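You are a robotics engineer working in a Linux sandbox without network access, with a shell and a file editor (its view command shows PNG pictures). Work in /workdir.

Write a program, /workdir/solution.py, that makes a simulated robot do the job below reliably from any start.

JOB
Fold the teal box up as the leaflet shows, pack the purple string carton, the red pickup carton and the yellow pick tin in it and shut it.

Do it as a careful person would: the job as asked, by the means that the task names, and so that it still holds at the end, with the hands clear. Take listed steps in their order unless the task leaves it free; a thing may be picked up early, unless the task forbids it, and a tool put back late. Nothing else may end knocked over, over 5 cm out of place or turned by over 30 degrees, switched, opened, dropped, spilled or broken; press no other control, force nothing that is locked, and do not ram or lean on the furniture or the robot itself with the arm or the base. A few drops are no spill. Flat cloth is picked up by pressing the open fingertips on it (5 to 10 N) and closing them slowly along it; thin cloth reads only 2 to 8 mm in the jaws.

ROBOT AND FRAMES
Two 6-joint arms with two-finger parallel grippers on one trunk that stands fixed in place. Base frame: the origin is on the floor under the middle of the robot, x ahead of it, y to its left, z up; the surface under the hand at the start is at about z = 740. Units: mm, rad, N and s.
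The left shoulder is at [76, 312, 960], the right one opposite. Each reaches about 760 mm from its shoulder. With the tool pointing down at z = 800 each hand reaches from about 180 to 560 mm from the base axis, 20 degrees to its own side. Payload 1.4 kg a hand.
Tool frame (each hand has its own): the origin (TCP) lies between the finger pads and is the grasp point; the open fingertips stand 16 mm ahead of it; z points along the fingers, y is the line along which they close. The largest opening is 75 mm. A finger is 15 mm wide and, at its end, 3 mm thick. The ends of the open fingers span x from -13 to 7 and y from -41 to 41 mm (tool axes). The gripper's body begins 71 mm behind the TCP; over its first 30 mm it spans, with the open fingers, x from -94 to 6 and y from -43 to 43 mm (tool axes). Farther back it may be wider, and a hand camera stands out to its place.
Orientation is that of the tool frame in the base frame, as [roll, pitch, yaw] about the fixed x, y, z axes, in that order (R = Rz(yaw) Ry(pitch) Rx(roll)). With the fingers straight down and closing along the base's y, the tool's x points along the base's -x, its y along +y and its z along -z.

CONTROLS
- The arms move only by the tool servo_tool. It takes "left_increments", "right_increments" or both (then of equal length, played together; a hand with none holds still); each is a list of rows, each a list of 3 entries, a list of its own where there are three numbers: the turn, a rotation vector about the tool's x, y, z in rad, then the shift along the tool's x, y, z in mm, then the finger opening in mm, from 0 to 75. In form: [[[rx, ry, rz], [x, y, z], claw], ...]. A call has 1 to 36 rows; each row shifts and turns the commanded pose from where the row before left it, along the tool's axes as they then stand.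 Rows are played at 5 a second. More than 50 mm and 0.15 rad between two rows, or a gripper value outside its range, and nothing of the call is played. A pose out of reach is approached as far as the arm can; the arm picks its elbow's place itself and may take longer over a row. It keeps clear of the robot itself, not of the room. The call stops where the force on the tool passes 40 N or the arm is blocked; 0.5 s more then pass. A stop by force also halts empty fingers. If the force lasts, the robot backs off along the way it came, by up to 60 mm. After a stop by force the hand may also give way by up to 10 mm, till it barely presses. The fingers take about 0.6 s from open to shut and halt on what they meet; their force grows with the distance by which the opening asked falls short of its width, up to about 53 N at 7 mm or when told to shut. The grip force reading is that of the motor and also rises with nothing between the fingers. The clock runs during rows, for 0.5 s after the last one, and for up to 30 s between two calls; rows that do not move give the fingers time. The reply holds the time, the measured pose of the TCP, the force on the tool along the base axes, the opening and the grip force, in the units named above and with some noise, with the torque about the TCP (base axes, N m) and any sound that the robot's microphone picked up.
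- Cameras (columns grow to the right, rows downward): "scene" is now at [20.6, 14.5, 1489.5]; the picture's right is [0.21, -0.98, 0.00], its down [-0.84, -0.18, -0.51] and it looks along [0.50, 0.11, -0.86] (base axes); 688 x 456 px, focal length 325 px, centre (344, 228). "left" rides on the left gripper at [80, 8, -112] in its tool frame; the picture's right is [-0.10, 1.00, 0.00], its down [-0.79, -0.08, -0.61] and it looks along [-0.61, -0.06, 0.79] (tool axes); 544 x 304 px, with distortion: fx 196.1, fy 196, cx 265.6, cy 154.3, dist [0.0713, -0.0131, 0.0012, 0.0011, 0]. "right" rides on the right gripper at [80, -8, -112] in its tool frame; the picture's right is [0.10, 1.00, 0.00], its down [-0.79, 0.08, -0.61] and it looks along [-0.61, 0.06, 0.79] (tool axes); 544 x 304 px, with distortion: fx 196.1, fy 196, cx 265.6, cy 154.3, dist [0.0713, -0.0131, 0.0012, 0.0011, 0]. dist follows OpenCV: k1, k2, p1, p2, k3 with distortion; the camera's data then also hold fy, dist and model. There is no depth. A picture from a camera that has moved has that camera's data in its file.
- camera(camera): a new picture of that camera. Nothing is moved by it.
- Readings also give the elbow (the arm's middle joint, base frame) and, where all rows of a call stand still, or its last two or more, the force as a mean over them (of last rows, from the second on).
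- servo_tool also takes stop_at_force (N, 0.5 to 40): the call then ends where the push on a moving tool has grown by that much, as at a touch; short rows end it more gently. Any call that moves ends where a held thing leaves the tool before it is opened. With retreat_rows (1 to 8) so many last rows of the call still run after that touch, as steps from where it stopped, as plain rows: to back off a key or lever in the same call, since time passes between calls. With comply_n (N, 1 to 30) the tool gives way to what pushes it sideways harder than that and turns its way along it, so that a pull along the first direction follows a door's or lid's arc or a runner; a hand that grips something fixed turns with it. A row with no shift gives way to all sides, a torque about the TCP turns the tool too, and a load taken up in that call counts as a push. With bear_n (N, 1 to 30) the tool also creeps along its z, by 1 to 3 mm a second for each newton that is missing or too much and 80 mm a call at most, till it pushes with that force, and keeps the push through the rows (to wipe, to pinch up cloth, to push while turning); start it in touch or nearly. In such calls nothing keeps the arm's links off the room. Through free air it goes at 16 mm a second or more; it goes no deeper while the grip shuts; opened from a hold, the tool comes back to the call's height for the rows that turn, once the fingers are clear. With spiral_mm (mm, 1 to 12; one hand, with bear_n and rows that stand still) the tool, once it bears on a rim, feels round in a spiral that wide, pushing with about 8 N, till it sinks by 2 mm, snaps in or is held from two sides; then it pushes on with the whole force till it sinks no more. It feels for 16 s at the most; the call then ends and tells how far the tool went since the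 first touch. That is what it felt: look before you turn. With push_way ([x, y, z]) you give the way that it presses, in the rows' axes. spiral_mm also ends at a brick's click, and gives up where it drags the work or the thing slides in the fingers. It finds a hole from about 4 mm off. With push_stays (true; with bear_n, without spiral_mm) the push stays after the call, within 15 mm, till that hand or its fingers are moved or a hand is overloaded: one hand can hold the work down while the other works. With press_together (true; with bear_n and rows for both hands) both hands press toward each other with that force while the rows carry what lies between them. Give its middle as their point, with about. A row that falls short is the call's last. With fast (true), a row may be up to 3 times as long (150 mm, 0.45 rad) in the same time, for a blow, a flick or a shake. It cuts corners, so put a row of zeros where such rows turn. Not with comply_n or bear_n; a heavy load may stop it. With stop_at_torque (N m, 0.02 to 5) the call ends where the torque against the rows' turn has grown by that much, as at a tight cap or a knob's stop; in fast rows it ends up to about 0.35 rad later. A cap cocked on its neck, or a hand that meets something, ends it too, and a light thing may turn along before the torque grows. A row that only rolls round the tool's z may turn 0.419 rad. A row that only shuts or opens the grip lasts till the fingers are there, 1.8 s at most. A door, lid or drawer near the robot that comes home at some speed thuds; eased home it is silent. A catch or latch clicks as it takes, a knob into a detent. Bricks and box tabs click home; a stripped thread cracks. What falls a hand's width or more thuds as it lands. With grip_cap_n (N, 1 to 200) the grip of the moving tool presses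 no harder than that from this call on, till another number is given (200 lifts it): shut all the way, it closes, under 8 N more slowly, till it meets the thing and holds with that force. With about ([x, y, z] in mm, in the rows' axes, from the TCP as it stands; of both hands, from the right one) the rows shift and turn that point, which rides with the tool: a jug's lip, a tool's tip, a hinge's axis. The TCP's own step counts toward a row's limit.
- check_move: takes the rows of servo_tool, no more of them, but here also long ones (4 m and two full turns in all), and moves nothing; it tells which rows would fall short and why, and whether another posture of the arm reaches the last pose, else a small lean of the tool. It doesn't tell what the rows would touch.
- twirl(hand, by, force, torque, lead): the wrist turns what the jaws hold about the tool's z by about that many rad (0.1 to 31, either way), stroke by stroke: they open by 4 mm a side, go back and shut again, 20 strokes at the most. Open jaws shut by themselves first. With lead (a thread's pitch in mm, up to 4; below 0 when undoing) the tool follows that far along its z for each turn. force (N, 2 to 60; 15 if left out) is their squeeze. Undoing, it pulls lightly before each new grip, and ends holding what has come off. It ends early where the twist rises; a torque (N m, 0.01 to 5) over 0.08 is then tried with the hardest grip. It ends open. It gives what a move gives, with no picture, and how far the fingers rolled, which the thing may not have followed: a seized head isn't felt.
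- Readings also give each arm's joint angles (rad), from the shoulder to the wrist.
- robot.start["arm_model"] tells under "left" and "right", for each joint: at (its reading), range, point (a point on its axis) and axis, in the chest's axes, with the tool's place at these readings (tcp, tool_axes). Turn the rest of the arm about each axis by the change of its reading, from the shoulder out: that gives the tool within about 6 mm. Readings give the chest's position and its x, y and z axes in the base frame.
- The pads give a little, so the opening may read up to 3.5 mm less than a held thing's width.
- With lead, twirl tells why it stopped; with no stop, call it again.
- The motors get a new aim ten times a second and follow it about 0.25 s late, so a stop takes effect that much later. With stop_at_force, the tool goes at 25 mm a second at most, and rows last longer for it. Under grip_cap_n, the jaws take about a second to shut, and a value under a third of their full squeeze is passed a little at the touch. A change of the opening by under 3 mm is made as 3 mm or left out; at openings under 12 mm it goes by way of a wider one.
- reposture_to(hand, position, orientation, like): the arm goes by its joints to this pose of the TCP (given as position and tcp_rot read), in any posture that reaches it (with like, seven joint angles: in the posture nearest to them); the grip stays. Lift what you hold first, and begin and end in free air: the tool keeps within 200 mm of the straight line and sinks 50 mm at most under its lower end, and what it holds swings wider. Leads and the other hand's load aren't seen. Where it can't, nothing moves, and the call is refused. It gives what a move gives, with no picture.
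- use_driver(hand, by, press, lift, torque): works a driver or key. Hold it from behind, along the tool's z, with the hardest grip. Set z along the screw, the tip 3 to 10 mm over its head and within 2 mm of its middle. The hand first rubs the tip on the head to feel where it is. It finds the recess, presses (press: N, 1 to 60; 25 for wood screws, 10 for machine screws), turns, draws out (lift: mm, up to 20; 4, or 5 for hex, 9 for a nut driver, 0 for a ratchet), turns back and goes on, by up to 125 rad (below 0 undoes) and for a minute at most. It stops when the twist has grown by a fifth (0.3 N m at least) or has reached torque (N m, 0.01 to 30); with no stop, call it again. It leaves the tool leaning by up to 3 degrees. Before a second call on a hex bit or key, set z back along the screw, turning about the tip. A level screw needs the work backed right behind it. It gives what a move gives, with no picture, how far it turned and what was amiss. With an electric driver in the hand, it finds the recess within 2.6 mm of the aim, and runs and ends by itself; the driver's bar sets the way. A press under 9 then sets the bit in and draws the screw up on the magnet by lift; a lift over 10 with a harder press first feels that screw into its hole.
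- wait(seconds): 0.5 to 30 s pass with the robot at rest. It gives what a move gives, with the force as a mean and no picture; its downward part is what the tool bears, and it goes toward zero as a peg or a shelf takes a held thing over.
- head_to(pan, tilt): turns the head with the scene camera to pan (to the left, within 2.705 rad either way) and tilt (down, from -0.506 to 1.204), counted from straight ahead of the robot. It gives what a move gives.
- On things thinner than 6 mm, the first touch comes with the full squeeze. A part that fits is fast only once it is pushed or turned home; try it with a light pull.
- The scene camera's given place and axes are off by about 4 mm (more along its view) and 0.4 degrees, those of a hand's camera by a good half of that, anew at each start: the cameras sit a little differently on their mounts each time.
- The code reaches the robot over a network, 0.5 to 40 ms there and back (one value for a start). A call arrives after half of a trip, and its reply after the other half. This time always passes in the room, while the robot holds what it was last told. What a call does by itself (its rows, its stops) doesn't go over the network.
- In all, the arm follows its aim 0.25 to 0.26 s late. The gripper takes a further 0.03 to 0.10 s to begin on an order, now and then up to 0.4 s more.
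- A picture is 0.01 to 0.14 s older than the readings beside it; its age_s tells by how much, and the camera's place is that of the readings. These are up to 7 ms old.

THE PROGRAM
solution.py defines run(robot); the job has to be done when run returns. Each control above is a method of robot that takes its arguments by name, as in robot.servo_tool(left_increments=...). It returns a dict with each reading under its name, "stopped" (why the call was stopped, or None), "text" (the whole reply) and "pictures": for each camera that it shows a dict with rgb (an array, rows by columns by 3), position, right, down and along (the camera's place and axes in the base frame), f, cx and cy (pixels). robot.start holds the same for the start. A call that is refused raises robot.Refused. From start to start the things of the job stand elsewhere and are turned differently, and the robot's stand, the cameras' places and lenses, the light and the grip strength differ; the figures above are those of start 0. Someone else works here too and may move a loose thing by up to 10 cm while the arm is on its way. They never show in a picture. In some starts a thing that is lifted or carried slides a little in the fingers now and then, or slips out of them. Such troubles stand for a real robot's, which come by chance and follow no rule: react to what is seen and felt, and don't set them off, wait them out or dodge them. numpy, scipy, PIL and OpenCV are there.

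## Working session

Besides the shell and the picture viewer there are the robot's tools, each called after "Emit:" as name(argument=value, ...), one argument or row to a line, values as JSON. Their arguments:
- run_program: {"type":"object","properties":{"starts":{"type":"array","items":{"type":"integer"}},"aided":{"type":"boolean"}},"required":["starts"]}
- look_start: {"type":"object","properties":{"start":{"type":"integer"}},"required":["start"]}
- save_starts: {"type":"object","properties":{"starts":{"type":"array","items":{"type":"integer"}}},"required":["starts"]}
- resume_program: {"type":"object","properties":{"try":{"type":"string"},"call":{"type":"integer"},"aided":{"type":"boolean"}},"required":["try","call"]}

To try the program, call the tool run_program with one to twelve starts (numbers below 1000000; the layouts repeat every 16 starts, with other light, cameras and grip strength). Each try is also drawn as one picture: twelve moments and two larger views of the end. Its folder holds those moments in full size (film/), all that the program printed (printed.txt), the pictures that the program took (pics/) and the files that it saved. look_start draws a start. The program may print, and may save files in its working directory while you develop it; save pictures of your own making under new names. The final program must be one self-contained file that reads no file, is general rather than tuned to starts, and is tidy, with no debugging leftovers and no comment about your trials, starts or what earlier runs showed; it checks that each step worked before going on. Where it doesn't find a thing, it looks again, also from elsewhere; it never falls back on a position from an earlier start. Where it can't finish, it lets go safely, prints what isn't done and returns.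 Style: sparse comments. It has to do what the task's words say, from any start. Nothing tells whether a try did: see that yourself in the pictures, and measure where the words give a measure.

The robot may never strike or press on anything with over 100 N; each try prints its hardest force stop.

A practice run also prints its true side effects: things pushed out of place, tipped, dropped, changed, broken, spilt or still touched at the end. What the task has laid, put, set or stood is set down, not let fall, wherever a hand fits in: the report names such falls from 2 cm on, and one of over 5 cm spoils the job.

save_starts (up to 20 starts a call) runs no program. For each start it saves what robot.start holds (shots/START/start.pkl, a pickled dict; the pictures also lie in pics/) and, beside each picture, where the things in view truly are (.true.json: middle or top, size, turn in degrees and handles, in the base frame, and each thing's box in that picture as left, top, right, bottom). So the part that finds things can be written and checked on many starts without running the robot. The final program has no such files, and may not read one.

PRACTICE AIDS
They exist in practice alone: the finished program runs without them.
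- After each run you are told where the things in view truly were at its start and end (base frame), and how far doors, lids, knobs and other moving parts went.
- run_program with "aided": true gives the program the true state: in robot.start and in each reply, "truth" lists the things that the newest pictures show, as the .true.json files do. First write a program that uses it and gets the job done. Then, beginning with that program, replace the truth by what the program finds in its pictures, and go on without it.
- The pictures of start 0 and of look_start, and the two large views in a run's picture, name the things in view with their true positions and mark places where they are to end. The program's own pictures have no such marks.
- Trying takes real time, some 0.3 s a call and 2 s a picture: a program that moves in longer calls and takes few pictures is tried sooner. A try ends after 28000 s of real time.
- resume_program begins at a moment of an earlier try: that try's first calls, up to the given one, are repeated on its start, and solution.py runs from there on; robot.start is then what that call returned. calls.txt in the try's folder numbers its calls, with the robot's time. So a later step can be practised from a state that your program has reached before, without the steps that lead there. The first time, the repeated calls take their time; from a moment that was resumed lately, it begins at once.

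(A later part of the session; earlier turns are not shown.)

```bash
                yield cost + 0.005 * (abs(roll) - (38 if far else 15)), [{self.left: [carry(box)]}] + plan

    def pinch_options(self, side, carry, box):
        s, right = 1 if side == 'far side' else -1, self.right
        edge = box.point(155 * s, 0, panel=side)
        for bend in ((28, 34, 40) if s > 0 else (34, 40, 46)):
            below = 53.5 * sin(bend - box.angles[side]) + 12
            wide = min(OPEN, below + 22)
            for lean in (25, 35, 15):
                def pose(t):
                    return on_side(box, side, bend, 17, lean, wide * t, (wide / 2 - below) * t)

                def above(back, steeper):
                    p, Q, opening = altered(pose(1), back=back)
                    turn = rot(box.B[:, 1] * np.radians(-s * steeper))
                    return edge + turn @ (p - edge), turn @ Q, opening
                yield 0.006 * (bend - (28 if s > 0 else 34)) + 0.002 * abs(lean - 27), [
                    {right: [above(65, 20), above(40, 15), above(20, 6), pose(1)]}, {right: [pose(1 - t) for t in shares(5)]},
                    self.lowering(side, carry, box.but({side: bend}), 20, lean),
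                    *self.first_fold(side, self.lowered(side, box), 20, lean)]

    def lowered(self, side, box):
        return box.placed(max(box.o[0] + (25 if side == 'far side' else -15), self.near + 25), *box.place[1:])

    def lowering(self, side, carry, box, r, lean):
        flat = self.lowered(side, box)
        way = [box.but((), *blend((box.o, box.B, 0), (flat.o, flat.B, 0), t)[:2]) for t in shares(6)]
        angles = box.angles[side] + (90 - box.angles[side]) * shares(6)
        return {self.left: [carry(b) for b in way], self.right: [on_side(b, side, a, r, lean) for b, a in zip(way, angles)]}

    def first_fold(self, side, box, r, lean):
        return [{self.right: [altered(on_side(box, side, a, r, lean), up=-6) for a in (95, 105, 115, 126)]},
                {self.right: [on_side(box, side, a, r, lean) for a in (115, 100, 85)] + [on_side(box, side, 80, d, lean, 60) for d in (r, 90)]}]

    def raise_side(self, side):
        left, right = self.arms
        if self.box.angles[side] > 52:
            return
        carry = self.hold_blank()
        home = V(365 if side == 'far side' else 425, -165, 0)
        place = self.spot(home, partial(self.side_options, side, carry), left, carry)
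        way = [self.box] + self.box.slid(self.box.place if place is None else place)
        roll = self.choose(self.side_options(side, carry, way[-1]))[1][0][left][0]
        self.park(right)
        self.go({left: [carry(box) for box in way] + [roll]}, rest=2, step=12)
        held = carry(way[-1])
        self.box = way[-1].but(o=roll[0] + roll[1] @ held[1].T @ (way[-1].o - held[0]), B=roll[1] @ held[1].T @ way[-1].B)
        self.look(lifted=True)
        reach, pinch = self.choose(self.pinch_options(side, self.hold_blank(), self.box), {left: left.pose})[1][:2]
        self.begin(reach)
        self.expect({side: (0, 32, 50)})
        self.go(pinch, rest=4)
        self.check_grip(right)
        self.look(lifted=True)
        o, B = self.box.frame(side)
        r, lean = abs((tip_of(right.pose) - o) @ B[:, 0]) - 101.5, np.degrees(np.arcsin(right.goal[1][:, 2] @ B[:, 1]))
        self.go(self.lowering(side, self.hold_blank(), self.box, r, lean), rest=2)
        self.box = self.lowered(side, self.box)
        self.expect({side: (30, 68, 95)})
        fold, leave = self.first_fold(side, self.box, r, lean)
        self.go(fold, rest=5)
        self.go(leave, rest=2)
        self.look('right')
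        require(self.box.angles[side] > 52, f'the {side} has not come up')

    def overbend_options(self, side, box):
        right = self.right
        for top in (150, 146):
            for lean in ((15, 25, 5) if side == 'far side' else (35, 25, 42)):
                def pose(angle, opening=0, r=14):
                    return on_side(box, side, angle, r, lean, opening)
                yield 0.02 * (150 - top) + 0.001 * abs(lean - (15 if side == 'far side' else 35)), [
                    {right: [pose(80, 54, 90), pose(80, 54)]}, {right: [pose(80)]},
                    {right: [altered(pose(a), up=-6) for a in np.linspace(85, top, 8)]},
                    {right: [pose(a) for a in (140, 125, 110, 100, 90)] + [pose(90, 50), pose(90, 50, 95)]}]

    def set_side(self, side):
        plan = self.arrange((390, -185, 0) if side == 'far side' else (365, -165, 0), partial(self.overbend_options, side), self.hold_blank())
        ears = {side.replace('side', ear): (-27, -14, 3) for ear in ('front ear', 'back ear')}
        self.bend(plan, 10, {side: (55, 87, 100), **ears})
        require(self.box.angles[side] > 81, f'the {side} springs back too far')

    def ear_options(self, ear, box):
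        right, side = self.right, ear.split()[0] + ' side'
        s, end = 1 if 'far' in ear else -1, 1 if 'front' in ear else -1
        start = max(box.angles[ear], 12)
        for r in (40, 34):
            for lean in (0, 10, -10):
                def pose(angle, opening=0, back=0):
                    bent = box.but({side: 87, ear: angle})
                    return altered(on_panel(bent, ear, s * 137, end * (88.2 + r), 90 + s * (90 - end * lean), -end, opening), back=back)
                shift = pose(box.angles[ear])[0] - pose(start)[0]
                yield 0.005 * (40 - r) + 0.003 * abs(lean), [
                    {right: [(p + shift, Q, w) for p, Q, w in (pose(start, 55, 45), pose(start, 55))]}, {right: [pose(start)]},
                    {right: [pose(a) for a in np.linspace(start, 150, 10)[1:]]},
                    {right: [pose(a) for a in (135, 120, 105, 90)] + [pose(90, 40), pose(90, 40, 45)]}]

    def fold_ear(self, ear):
        if self.box.angles[ear] < 70:
            self.bend(self.arrange((392, -230, 0), partial(self.ear_options, ear), self.hold_blank()), 5, {ear: (-20, 85, 105)})
            require(self.box.angles[ear] >= 70, f'the {ear} is not folded in')

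    # ------------------------------------------------------------ front wall

    def front_wall_options(self, box):
        left, right = self.arms
        pin = self.pin(box)

        def hand(elevation):
            return box.B @ Rx(elevation - 90) @ Ry(-np.interp(elevation, (45, 88), (0, 21))) @ DOWN

        def lower_finger(y, z, elevation, opening, inward=0, down=0):
            return left.pushing(tip(box.point(0, y, z), hand(elevation), opening, 1), box.B @ V(0, -inward, -down), 1)

        def behind(angle, r, elevation, opening, force=0, off=0):
            wall = box.but({'front wall': angle})
            pose = tip(wall.point(0, 91.5 + r, -off, 'front wall'), hand(elevation), opening, 1)
            return left.pushing(pose, wall.frame('front wall')[1][:, 2] * force, 1)

        def astride(bend, inward, down, z, off=0):
            top = np.interp(bend, (50, 100, 180), (48, 78, 88))
            wall = box.but({'front wall': 90, 'wall top': top, 'inner wall': bend - top})
            outer = wall.point(0, 90 + z, 0, 'front wall')
            span = (outer - wall.point(0, 179.4, -off, 'inner wall')) @ box.B
            pose = tip(outer, hand(np.clip(np.degrees(np.arctan2(span[1], -span[2])), 33, 88)), np.linalg.norm(span), 1)
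            return left.pushing(pose, box.B @ V(0, -inward, -down))

        def deep(z, width, down=0, opening=None):
            return altered(left.pushing(tip(box.point(-5, 90.5, z), hand(86) , width, 1), V(0, 0, -down)), opening=opening)
        yield 0, [
            {right: pin[:2]}, {right: pin[2:]},
            {left: [lower_finger(165, 22, 35, 17), lower_finger(137, 8, 35, 17, 1.5)]}, {left: [lower_finger(138, 8, 35, 0, 1, 1)]},
            {left: [lower_finger(y, 3, elevation, 0, 0, 9) for y, elevation in ((141, 40), (145, 55), (145, 70), (145, 88))]},
            {left: [behind(angle, 56, 88, 0, force) for angle, force in ((3, 0), (15, 3), (30, 5), (45, 6), (62, 6))]},
            {left: [behind(35, 56, 84, 0), behind(35, 57, 82, 30, off=8), lower_finger(160, 20, 60, OPEN)]},
            {left: [lower_finger(165, 9, 36, OPEN), lower_finger(134, 10, 33, OPEN)],
             right: [right.pushing(tip(box.point(22, -40, CARD), pin[0][1]), box.B @ V(0, 3, -15))]},
            {left: [behind(a, 44, 33, OPEN, np.interp(a, (25, 60, 88, 90), (0, 5.5, 8.5, 10))) for a in (25, 35, 45, 55, 65, 72, 80, 88, 90)]},
            {left: [astride(*a) for a in ((55, 10, 0, 45, 6), (75, 9, 4, 41), (95, 8, 8, 35), (115, 7, 10, 30),
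                                          (130, 6, 10, 28), (145, 5, 10, 27), (160, 4, 9, 26))]},
            {left: [deep(22, 22, 6), deep(14, 26, 7), deep(7, 30, 7), deep(7, 30), deep(8, 22), deep(8, 14), deep(8, 9, opening=0)]},
            {left: [deep(9, 9, opening=30), altered(deep(9, 9, opening=30), up=70)], right: pin[1::-1]}]

    def fold_front_wall(self):
        left, right = self.arms
        plan = self.arrange((392, -230, 0), self.front_wall_options, self.hold_blank())
        reach, pin, deepen, pinch, bend, lift, release, under, raise_up, roll_over, squeeze, leave = plan
        self.begin(reach, rest=0)
        self.go(pin, step=6)
        self.holding = None
        self.go({left: [left.pose, altered(left.pose, up=3, opening=17)] + deepen[left]}, step=10)
        self.go(pinch, rest=3)
        self.check_grip(left)
        self.expect({'front wall': (0, 90, 96)})
        self.go(bend, rest=2)
        self.wait(6)
        self.go(lift, rest=2)
        self.go(release)
        self.go(under)
        self.go(raise_up, rest=2, step=15)
        for pose in roll_over[left] + squeeze[left]:
            self.go({left: [pose]}, rest=2, step=12)
        self.check_grip(left, 2)
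        self.box = self.box.but({'wall top': 88, 'inner wall': 92, **{k: 89 for k in CREASES if 'side' in k or 'front ear' in k}})
        self.go({left: leave[left][:1]}, rest=2)
        self.go(leave, rest=0)
        self.park(right)
        self.look()
        require(self.box.angles['front wall'] > 82, 'the front wall has sprung open')

    def lock_front_wall(self):
        """Press the wall's top till the tabs click into the base."""
        left = self.left
        for x, forces in ((-45, (10, 18)), (10, (10, 18)), (45, (12, 24)), (-20, (18, 28))):
            pose = tip(self.box.point(x, 86.5, 57), self.box.B @ Ry(-21) @ DOWN)
            self.begin({left: [altered(pose, up=25), altered(pose, up=-3)]}, step=10)
            for force in forces:
                self.go({left: [left.pushing(pose, V(0, 0, -force))]}, rest=3, step=10)
            self.go({left: [altered(pose, up=25)]}, step=15)
            if self.clicks >= 2 and x > 0:
                break
        self.park(left)
        self.expect({'front wall': (30, 90, 96)})
        self.look()
        require(self.clicks and self.box.angles['front wall'] > 84, 'the tabs have not clicked home')

    # ------------------------------------------------------------ back wall, wings and flap

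    def pitch_options(self, box):
        hinge = box.point(0, -91.5)
        way = [on_wall(box.turned(hinge, rot(box.B[:, 0] * np.radians(a))), 10, 22, up=-8) for a in (10, 20, 35, 50, 65, 76, 84)]
        yield 0, [{self.right: way}, {self.right: way[-2::-1] + [on_wall(box, 10, 22)]},
                  {self.right: [on_wall(box, 10, 22, 40), on_wall(box, 10, 75, 40)]}]

    def break_back_wall(self):
        """Tip the tray back onto its back wall, since lifting the lid would bend only the lid's crease."""
        if self.box.angles['back wall'] > 18:
            return
        pitch, lower, leave = self.arrange((440, -160, -15), self.pitch_options, self.hold_wall(self.right, 10, 21), self.right)
        self.expect({'back wall': (0, 30, 55)})
        self.go(pitch, rest=2)
        self.wait(4)
        self.go(lower)
        self.go(leave, rest=0)
        self.park(self.right)
        self.look()
        require(self.box.angles['back wall'] > 18, 'the back wall has not bent')

    def back_wall_options(self, box):
        right, start = self.right, box.angles['back wall']
        for azimuth in (62, 50, 75):
            def pose(back, lid, r, elevation, off=3):
                return poke(box.but({'back wall': back, 'lid': lid}), 'lid', -30, -r, azimuth, elevation, off)
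            way = [pose(*a) for a in ((start + 5, 0, 290, 20), (48, 0, 255, 23), (62, 0, 225, 25), (75, 0, 205, 25), (90, 2, 205, 25))]
            over = [pose(*a) for a in ((90, 8, 240, 30), (90, 20, 270, 35), (90, 37, 280, 45))]
            yield 0.001 * abs(azimuth - 62), [
                {right: [pose(start, 0, 390, 20, 45), pose(start, 0, 300, 20, 35)]}, {right: way}, {right: over},
                {right: over[-2::-1] + way[:1:-1] + [pose(42, 10, 260, 22, 25), pose(42, 10, 380, 22, 45)]}]

    def raise_back_wall(self):
        reach, lift, over, leave = self.arrange((445, -160, -15), self.back_wall_options, self.hold_wall(self.left, -25, 17))
        self.begin(reach)
        self.expect({'back wall': (20, 40, 65), 'lid': (0, 12, 35)})
        self.go(lift)
        self.wait(2)
        self.go(over)
        self.wait(6)
        self.go(leave)
        self.park(self.right)
        self.look()
        require(self.box.angles['back wall'] + self.box.angles['lid'] > 40, 'the back wall has not come up')

    def wing_options(self, wing, box):
        right, s = self.right, 1 if wing == 'far wing' else -1
        start, low = max(box.angles[wing], 8), box.angles['lid']
        for high in ((50, 36) if s > 0 else (30, 40, 20)):
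            for lean in (15, 8, 0):
                def pose(angle, lid, opening=0, back=0):
                    return altered(on_panel(box.but({wing: angle, 'lid': lid}), wing, s * 129.8, -281.6, 90 + s * lean, s, opening), back=back)
                rest = max(low, 0.5 * high)
                yield 0.003 * (15 - lean), [
                    {right: [pose(start, low, 60, 45), pose(start, low, 60)]}, {right: [pose(start, low)]},
                    {right: [pose(start + (156 - start) * t, low + (high - low) * min(1, 1.5 * t)) for t in shares(10)]},
                    {right: [pose(140, high), pose(125, high), pose(106, (high + rest) / 2), pose(90, rest), pose(90, rest, 40), pose(90, rest, 40, 45)]}]

    def fold_wing(self, wing):
        plan = self.arrange((430, -135, -55), partial(self.wing_options, wing), self.hold_wall(self.left, -25, 17))
        back = self.box.angles['back wall']
        self.bend(plan, 8, {wing: (0, 90, 110), 'back wall': (back - 12, back - 1, back + 9), 'lid': (6, 21, 36)})
        require(self.box.angles[wing] > 81, f'the {wing} springs back too far')

    def flap_options(self, box):
        right = self.right
        back, lid, start = box.angles['back wall'], box.angles['lid'], box.angles['flap'] + 5
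        for lean in (30, 15):
            for x in (10, 40):
                def pose(angle, t, opening=0, off=0):
                    sink = t * (back + lid - 15) / 2
                    bent = box.but({'back wall': back - sink, 'lid': lid - sink, 'flap': angle})
                    return altered(on_panel(bent, 'flap', x, -344, 90 - lean, 1, opening), back=off)
                yield 0.001 * (30 - lean), [
                    {right: [pose(start, 0, 65, 50), pose(start, 0, 65)]}, {right: [pose(start, 0)]},
                    {right: [pose(start + (120 - start) * t, t) for t in shares(10)]},
                    {right: [pose(96, 0.8), pose(72, 0.4), pose(70, 0.15), pose(70, 0.15, 50), pose(70, 0.15, 50, 45)]}]

    def fold_flap(self):
        plan = self.arrange((420, -140, -10), self.flap_options, self.hold_wall(self.left, -25, 17))
        self.bend(plan, 6, {'flap': (-10, 67, 90), 'back wall': (0, 8, 45), 'lid': (0, 20, 36)})
        require(self.box.angles['flap'] > 52, 'the flap springs back too far')

    # ------------------------------------------------------------ packing

    def pack_options(self, name, place, box):
        left, (length, width, _, _), slot = self.left, *ITEMS[name]
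        azimuth = np.degrees(np.arctan2(place[1] - 300, place[0] - 60))
        inward, heading = -Rz(azimuth)[:, 0], box.place[2]
        source, target = V(*place[:2], TABLE + 7 + CARD * within(box, place)), box.point(*slot, CARD + 7)
        small = length < OPEN - 10
        for turn, size in ((0, width), (180, width), (90, length), (270, length))[:4 if small else 2]:
            yaw = azimuth + (place[2] + turn - azimuth + 180) % 360 - 180
            wide = min(OPEN, size + (12 if within(box, place) else 22))
            for lean in ((30, 25, 35, 40, 45) if small else (30, 25)):
                for roll in (0, -10, 10, -20, 20):
                    def pose(p, t, opening=0):
                        return tip(p, Rz(yaw + (heading - yaw) * t) @ Rx(roll * (1 - t)) @ Ry(-lean) @ DOWN, opening)
                    top, over = source + 25 * inward * (1 - within(box, place)) + V(0, 0, 72), target + V(0, 0, 68)
                    yield 0.004 * abs(lean - 28) + 0.008 * abs(roll) + 0.05 * (size == length), [
                        {left: [pose(top - V(0, 0, 10), 0, wide), pose(source + V(0, 0, 28), 0, wide), pose(source, 0, wide)]},
                        {left: [pose(source + V(0, 0, 28), 0)] + [pose(top + (over - top) * t, t) for t in np.linspace(0, 1, 5)]},
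                        {left: [pose(target + V(0, 0, 25), 1), pose(target, 1)]},
                        {left: [pose(target, 1, size + 10), pose(over, 1, size + 10)]}]

    def packing_options(self, box):
        items, self.items = self.items, {}
        plans = [self.choose(self.pack_options(name, place, box))[1] for name, place in items.items()]
        self.items = items
        yield 0, [move for plan in plans for move in plan[2:]]

    def set_for_packing(self):
        self.park(self.right)
        self.arrange((405, -120, -20), self.slot_options, self.hold_wall(self.left, -25, 17))
        self.let_go(self.left)

    def slot_options(self, box):
        yield 0, [{self.left: [tip(box.point(*slot, z), box.B @ Ry(-30) @ DOWN, 60) for _, slot in ITEMS.values() for z in (10, 78)]}]

    def find(self, name):
        """The item's place, on the table or in the box; look from elsewhere if it is not seen."""
        for pan in (None, 0.3, -0.5):
            if pan is not None:
                self.take(self.robot.head_to(pan=pan, tilt=1.05))
            place = find_item(self.view('scene'), name, (self.near - 15, self.far + 80, -450, 550), box=self.box)
            if pan is not None:
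                self.take(self.robot.head_to(pan=-0.1, tilt=1.05))
            if place is not None:
                return place
        raise Setback(f'the {name} is not to be seen')

    def lies_well(self, name, place):
        x, y, _ = ((item_points(name, place) - self.box.o) @ self.box.B).T
        return abs(x).max() < 91 and -85 < y.min() and y.max() < 73

    def pack(self, name):
        left = self.left
        self.park(left)
        self.look()
        place = self.find(name)
        self.items.pop(name, None)
        if not self.lies_well(name, place):
            for _ in range(4):
                reach, carry, lower, leave = self.choose(self.pack_options(name, place, self.box))[1]
                self.travel(left, reach[left][0], rest=3)
                seen = find_item(self.view('left'), name, (place[0] - 150, place[0] + 150, place[1] - 150, place[1] + 150), box=self.box)
                require(seen is not None, f'the {name} is not where it was')
                place, far_off = seen, np.linalg.norm(seen[:2] - place[:2]) > 12
                if not far_off:
                    break
            reach, carry, lower, leave = self.choose(self.pack_options(name, place, self.box))[1]
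            self.begin(reach, rest=2)
            self.go({left: [altered(left.goal, opening=0)]}, rest=4, grip_cap_n=20)
            size = leave[left][0][2] - 10
            require(size - 6 < left.width < size + 4, f'the {name} is not in the jaws')
            self.holding = name
            self.go(carry)
            require(left.width > size - 6, f'the {name} has slipped out')
            self.go(lower, rest=2, step=15)
            self.holding = None
            self.go({left: leave[left][:1]}, rest=3, grip_cap_n=200)
            self.go(leave, rest=0)
            self.park(left)
            self.look()
            place = self.find(name)
        require(self.lies_well(name, place), f'the {name} does not lie well inside')
        self.items.pop(name, None)
        self.packed[name] = place

    # ------------------------------------------------------------ shutting

    def shut_options(self, box):
        left, right = self.arms
        start, low, flap = (box.angles[k] for k in ('back wall', 'lid', 'flap'))

        def shape(lid, back=90, tuck=flap):
            return box.but({'back wall': back, 'lid': lid, 'flap': tuck})

        def at_flap(lid, tuck, inward=0, down=0):
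            return left.pushing(poke(shape(lid, tuck=tuck), 'flap', 10, -339, -70, 42), box.B @ V(0, -inward, -down))

        def at_lid(lid):
            return poke(shape(lid), 'lid', -20, -265, 70, 55)
        stop = poke(shape(70), 'back wall', 10, -128, 75, 40)
        for azimuth in (50, 62, 40):
            def lifting(back, lid, r, elevation, off=2):
                return poke(shape(lid, back), 'lid', -20, -r, azimuth, elevation, off)
            over = [lifting(90, low + (62 - low) * t, 283 - 20 * t, 25 + 25 * t) for t in shares(4)]
            yield 0.001 * abs(azimuth - 50), [
                {right: [lifting(start, low, 350, 20, 20), lifting(start, low, 280, 20, 16)]},
                {right: [lifting(start + (90 - start) * t, low, 283, 20 + 5 * t) for t in np.linspace(0, 1, 7)]},
                {left: [on_wall(box, -25, 30, 30)]},
                {left: [on_wall(box, -25, 72, 30), tip(box.point(-25, 160, 85), box.B @ Ry(-21) @ DOWN)]}, {right: over},
                {left: [altered(at_flap(60, flap), back=45), at_flap(62, flap), at_flap(66, flap + 9)]},
                {right: [altered(over[-1], back=50), altered(stop, back=70), stop]},
                {left: [at_flap(68, 95, 2.5), at_flap(68, 110, 4), at_flap(76, 105, 3.5, 1), at_flap(81, 97, 3, 1)],
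                 right: [right.pushing(stop, box.B @ V(0, 2, 0))]},
                {right: [altered(stop, back=40), altered(at_lid(70), back=60), at_lid(72), at_lid(82)]},
                {left: [altered(at_flap(81, 97), back=50)]}, {right: [at_lid(90)]}]

    def shut(self):
        if self.box.angles['back wall'] + self.box.angles['lid'] < 160:
            plan = self.arrange((425, -130, -3), self.shut_options, self.hold_wall(self.left, -25, 30))
            reach, lift, release, away, over, touch, back_up, tuck, press, withdraw, _ = plan
            self.begin(reach)
            self.expect({'back wall': (0, 89, 93), 'lid': (15, 90, 96)})
            self.go(lift)
            self.holding = None
            self.go(release, rest=3)
            self.go(away)
            self.go(over)
            self.box = self.box.but({'lid': 60})
            self.begin(touch, rest=2)
            self.go(back_up, rest=2)
            self.go(tuck, rest=2, step=6)
            self.go(press, rest=2)
            self.go(withdraw, rest=2)
            self.box = self.box.but({'lid': 90, 'flap': 88})
        self.press_lid()
        for arm in self.arms:
            self.park(arm)
        self.expect({'back wall': (0, 89, 93), 'lid': (15, 90, 96)})
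        self.look()
        require(self.box.angles['back wall'] + self.box.angles['lid'] > 174, 'the lid stands ajar')

    def press_lid(self):
        right = self.right
        home = poke(self.box.but({'back wall': 90, 'lid': 90}), 'lid', -20, -265, 70, 55)
        if np.linalg.norm(right.goal[0] - home[0]) > 40:
            self.travel(right, altered(home, up=50))
        for force in range(0, 15, 2):
            self.go({right: [right.pushing(home, V(0, 0, -force))]}, rest=2, step=8)
            if right.pose[0][2] < home[0][2] + 0.5:
                break
        self.go({right: [home, altered(home, up=50)]}, rest=0)

    # ------------------------------------------------------------ the whole job

    def steps(self):
        yield 'find the box', self.survey
        yield 'calibrate the right arm', partial(self.calibrate, self.right, 6)
        yield 'lay the blank out', self.lay_out
        yield 'calibrate the right arm', partial(self.calibrate, self.right, 3)
        yield 'calibrate the left arm', partial(self.calibrate, self.left, 8)
        yield 'take hold of the blank', self.take_hold
        for side in ('near side', 'far side'):
            yield f'raise the {side}', partial(self.raise_side, side)
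            yield f'set the {side} upright', partial(self.set_side, side)
        for ear in ('near front ear', 'far front ear', 'far back ear', 'near back ear'):
            yield f'fold the {ear} in', partial(self.fold_ear, ear)
        yield 'fold the front wall', self.fold_front_wall
        yield 'lock the front wall', self.lock_front_wall
        yield 'bend the back wall', self.break_back_wall
        yield 'raise the back wall', self.raise_back_wall
        for wing in ('far wing', 'near wing'):
            yield f'fold the {wing} in', partial(self.fold_wing, wing)
        yield 'fold the flap in', self.fold_flap
        yield 'set the box ready', self.set_for_packing
        for name in ITEMS:
            yield f'pack the {name}', partial(self.pack, name)
        yield 'shut the lid', self.shut

    def recover(self):
        """Take the hands off, but for a sound hold on the box, and look afresh."""
        for arm in (self.right, self.left):
            if arm is self.right or not self.holding or arm.width < 0.9:
                self.let_go(arm)
                self.park(arm)
        if self.box:
            if self.holding == 'inner wall':
                self.go({self.left: [self.hold_blank()(self.box.level(), True)]}, rest=2, step=12)
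            self.box = self.box.level()
            self.look()

    def attempt(self, step):
        """Try a step a few times; return what went wrong last, or None."""
        trouble = None
        for _ in range(4):
            try:
                if trouble:
                    self.recover()
                return step()
            except (Setback, self.robot.Refused) as setback:
                trouble = str(setback)
                self.setbacks += 1
        return trouble


def within(box, place):
    return bool((abs((V(*place[:2], TABLE) - box.o) @ box.B)[:2] < (100, 90)).all())


def run(robot):
    job = Job(robot)
    steps = list(job.steps())
    for k, (_, step) in enumerate(steps):
        trouble = job.attempt(step)
        if trouble:
            job.holding = None
            job.attempt(job.recover)
            print(f'Stopped, because {trouble}. Not done:', '; '.join(what for what, _ in steps[k:]))
            return
E
python3 - <<'E'
s=open('/workdir/src/e.py').read()
i=s.index("    def packing_options"); j=s.index("    def set_for_packing")
s=s[:i]+s[j:]
s=s.replace("        self.holding = None\n\n    # ------------------------------------------------------------ getting ready","        self.holding = None\n        self.setbacks = 0\n\n    # ------------------------------------------------------------ getting ready").replace("hand(86) ,","hand(86),")
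open('/workdir/src/e.py','w').write(s)
s=open('/workdir/src/a.py').read()
s=s.replace("import re\n","import re\nfrom functools import partial\n")
open('/workdir/src/a.py','w').write(s)
E
cat > dev/tail.py <<'E'


# ======== development harness
import pickle, time, traceback
np.set_printoptions(suppress=True, precision=1, linewidth=250)
LOG = None
def log(*a):
    print(*a, file=LOG); LOG.flush()
NAMES = {'far side': 'left side', 'near side': 'right side', 'far front ear': 'left front ear', 'near front ear': 'right front ear', 'far back ear': 'left back ear', 'near back ear': 'right back ear', 'flap': 'lid flap', 'far wing': 'left lid wing', 'near wing': 'right lid wing'}
SHORT = dict(zip(CREASES, 'fs ns ffe nfe fbe nbe fw wt iw bw lid flap fwg nwg'.split()))
def brief(angles): return ' '.join('%s=%.0f' % (SHORT[k], a) for k, a in angles.items() if abs(a) > 1.5)
class Dev(Job):
    def __init__(self, robot):
        super().__init__(robot); self.truth = {}; self.shots = []; self.states = {}; self.clock = robot.start['clock']; self.calls = 0; self.see(robot.start)
    def see(self, r):
        for t in r.get('truth') or []: self.truth[t['name']] = t
    def true_state(self):
        t = self.truth.get('teal box')
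        return 'T[%s %.0f tilt %s] ' % (V(*t['centre']), t['yaw'] % 360 - 180, t['tilt']) + brief({k: self.truth.get('teal box ' + NAMES.get(k, k), {}).get('now', 0) for k in CREASES}) if t else ''
    def take(self, r):
        self.clock = r['clock']; self.see(r); self.calls += 1
        extra = [l for l in r['text'].split('\n') if l and not l.startswith(('left_', 'right_', 'chest', 'head', 'clock', 'left joints', 'right joints', 'stops so far'))]
        if extra: log('      !', [e[:60] if 'left the tool' in e else e[:220] for e in extra])
        self.forces = {a.name: V(*r[a.name + '_contact_force']) for a in self.arms}
        return super().take(r)
    def go(self, move, *a, **k):
        try: super().go(move, *a, **k)
        finally:
            who = [f.name for f in traceback.extract_stack()][-2]
            if self.box and who != 'travel' and hasattr(self, 'forces'):
                for arm in move: log('    %.0f %s %s' % (self.clock, who, arm.name[0]), (tip_of(arm.pose) - self.box.o) @ self.box.B, 'err', (arm.read[0] - arm.aim[0]) @ self.box.B, 'F', self.forces[arm.name] @ self.box.B, 'w', arm.width)
        if PEEK and who in PEEK: self.view('scene' if len(move) > 1 else next(iter(move)).name); log('        ', self.true_state())
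    def view(self, camera):
        robot = self.robot; outer = self
        class Spy:
            def camera(self, camera):
                r = robot.camera(camera=camera); outer.see(r); outer.last_truth = r.get('truth'); outer.calls += 1; return r
        self.robot = Spy()
        try: v = super().view(camera)
        finally: self.robot = robot
        self.shots.append(dict(cam=camera, pic={**v.picture, 'rgb': cv2.imencode('.png', v.picture['rgb'])[1]}, pose=v.pose, balls=v.balls, truth=dict(self.truth), fresh=[t['name'] for t in self.last_truth or []], box=self.box and (self.box.o, self.box.B, self.box.angles), doubts=dict(self.doubts), clock=self.clock))
        return v
    def look(self, *a, **k):
        d = list(self.doubts)
        try: views = super().look(*a, **k)
        except Setback: log('  look FAILED #%d' % (len(self.shots) - 1), self.true_state()); raise
        log('  look #%d %.0fs trust %.2f' % (len(self.shots) - len(views), self.clock, trust(views, self.box)), self.box.place, 'roll %.0f' % roll_of(self.box), brief({k: self.box.angles[k] for k in d}), '|', self.true_state())
        return views
    def spot(self, home, options, arm, carry):
        t = time.process_time(); p = super().spot(home, options, arm, carry); log('  spot', home, '->', p, '%.1fs' % (time.process_time() - t)); return p
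    def choose(self, options, held=(), floor=-9.):
        w, p = super().choose(options, held, floor)
        who = [f.name for f in traceback.extract_stack()][-2]
        if who not in ('spot', 'worth', 'let_go') and p: log('  choose', who, 'worth %.2f room %.2f' % (w, self.room(p, held)))
        return w, p
    def recover(self):
        log('  RECOVER'); super().recover()
    KEEP = 'box doubts items packed near far scene_error clicks holding setbacks truth'.split()
    def state(self): return pickle.dumps(({k: getattr(self, k) if k != 'box' else self.box and (self.box.o, self.box.B, self.box.angles) for k in self.KEEP}, [a.__dict__ for a in self.arms]))
    def restore(self, s):
        d, arms = pickle.loads(s); self.__dict__.update(d); self.box = self.box and Box(*self.box)
        for a, e in zip(self.arms, arms): a.__dict__.update(e)
    def attempt(self, step):
        def logged():
            try: return step()
            except Exception as e:
                log('  SETBACK', repr(e), [f.name for f in traceback.extract_tb(e.__traceback__)][1:], self.true_state()); raise
        return super().attempt(logged)

def run(robot):
    global LOG
    LOG = open('log.txt', 'w'); job = Dev(robot); steps = list(job.steps()); first = 0
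    if robot.start['clock'] > 0:
        import glob
        key = np.r_[robot.start['left_position'], robot.start['right_position'], robot.start['clock']]
        S = [e for f in sorted(glob.glob('/workdir/runs/*/steps.pkl')) for e in pickle.load(open(f, 'rb')).values()]
        e = min(S[::-1], key=lambda e: np.linalg.norm(e[0] - key)); log('resume', np.linalg.norm(e[0] - key)); first = e[1]; job.restore(e[2])
    t0 = time.time()
    try:
        for k, (what, step) in list(enumerate(steps))[first:LAST]:
            job.states[k] = (np.r_[job.left.read[0], job.right.read[0], job.clock], k, job.state()); pickle.dump(job.states, open('steps.pkl', 'wb'))
            log('STEP %d %s | call %d clock %.1f real %.0f' % (k, what, job.calls, job.clock, time.time() - t0))
            trouble = job.attempt(step)
            if k == 0: log('  table %.0f %.0f' % (job.near, job.far), job.box and job.box.place, {n[:3]: p for n, p in job.items.items()}, job.true_state())
            if trouble: log('GAVE UP', trouble); print('gave up at', what, trouble); break
        else:
            k += 1; job.states[k] = (np.r_[job.left.read[0], job.right.read[0], job.clock], k, job.state()); pickle.dump(job.states, open('steps.pkl', 'wb'))
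            log('END %d | call %d clock %.1f' % (k, job.calls, job.clock), job.true_state())
    except Exception: log(traceback.format_exc()); print('crash')
    finally: pickle.dump(job.shots, open('shots.pkl', 'wb'))
E
cat > mk.sh <<'E'
# sh mk.sh [LAST [PEEK]] builds the dev program; sh mk.sh final builds the real one
cd /workdir; cat src/a.py src/b.py src/c.py src/d.py src/e.py > solution.py
if [ "$1" != final ]; then cat dev/tail.py >> solution.py; echo "LAST, PEEK = ${1:-99}, '$2'.split()" >> solution.py; fi
python3 -c "import solution"
E
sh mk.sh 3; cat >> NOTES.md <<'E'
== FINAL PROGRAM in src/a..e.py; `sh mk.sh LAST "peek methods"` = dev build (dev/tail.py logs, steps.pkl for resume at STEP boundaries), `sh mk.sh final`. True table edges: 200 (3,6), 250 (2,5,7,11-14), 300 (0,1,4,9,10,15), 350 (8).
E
```

```text
(no output)
```

```bash
cd /workdir && ls src dev && wc -l src/* && cat mk.sh lg.sh
```

```text
dev:
a_kin.py
cal0.py
cal1.py
e1.py
e10.py
e11.py
e12.py
e13.py
e14.py
e15.py
e16.py
e17.py
e18.py
e19.py
e2.py
e20.py
e21.py
e22.py
e23.py
e24.py
e25.py
e26.py
e27.py
e28.py
e29.py
e3.py
e30.py
e4.py
e5.py
e6.py
e7.py
e8.py
e9.py
geo.py
items.py
kp.py
lib0.py
off.py
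sheet.py
tail.py
vis0.py
vt.py
x_base.py

src:
a.py
b.py
c.py
d.py
e.py
  224 src/a.py
  300 src/b.py
  101 src/c.py
  194 src/d.py
  768 src/e.py
 1587 total
# sh mk.sh [LAST [PEEK]] builds the dev program; sh mk.sh final builds the real one
cd /workdir; cat src/a.py src/b.py src/c.py src/d.py src/e.py > solution.py
if [ "$1" != final ]; then cat dev/tail.py >> solution.py; echo "LAST, PEEK = ${1:-99}, '$2'.split()" >> solution.py; fi
python3 -c "import solution"
cut -c1-${2:-230} /workdir/runs/$1*/log.txt 
```

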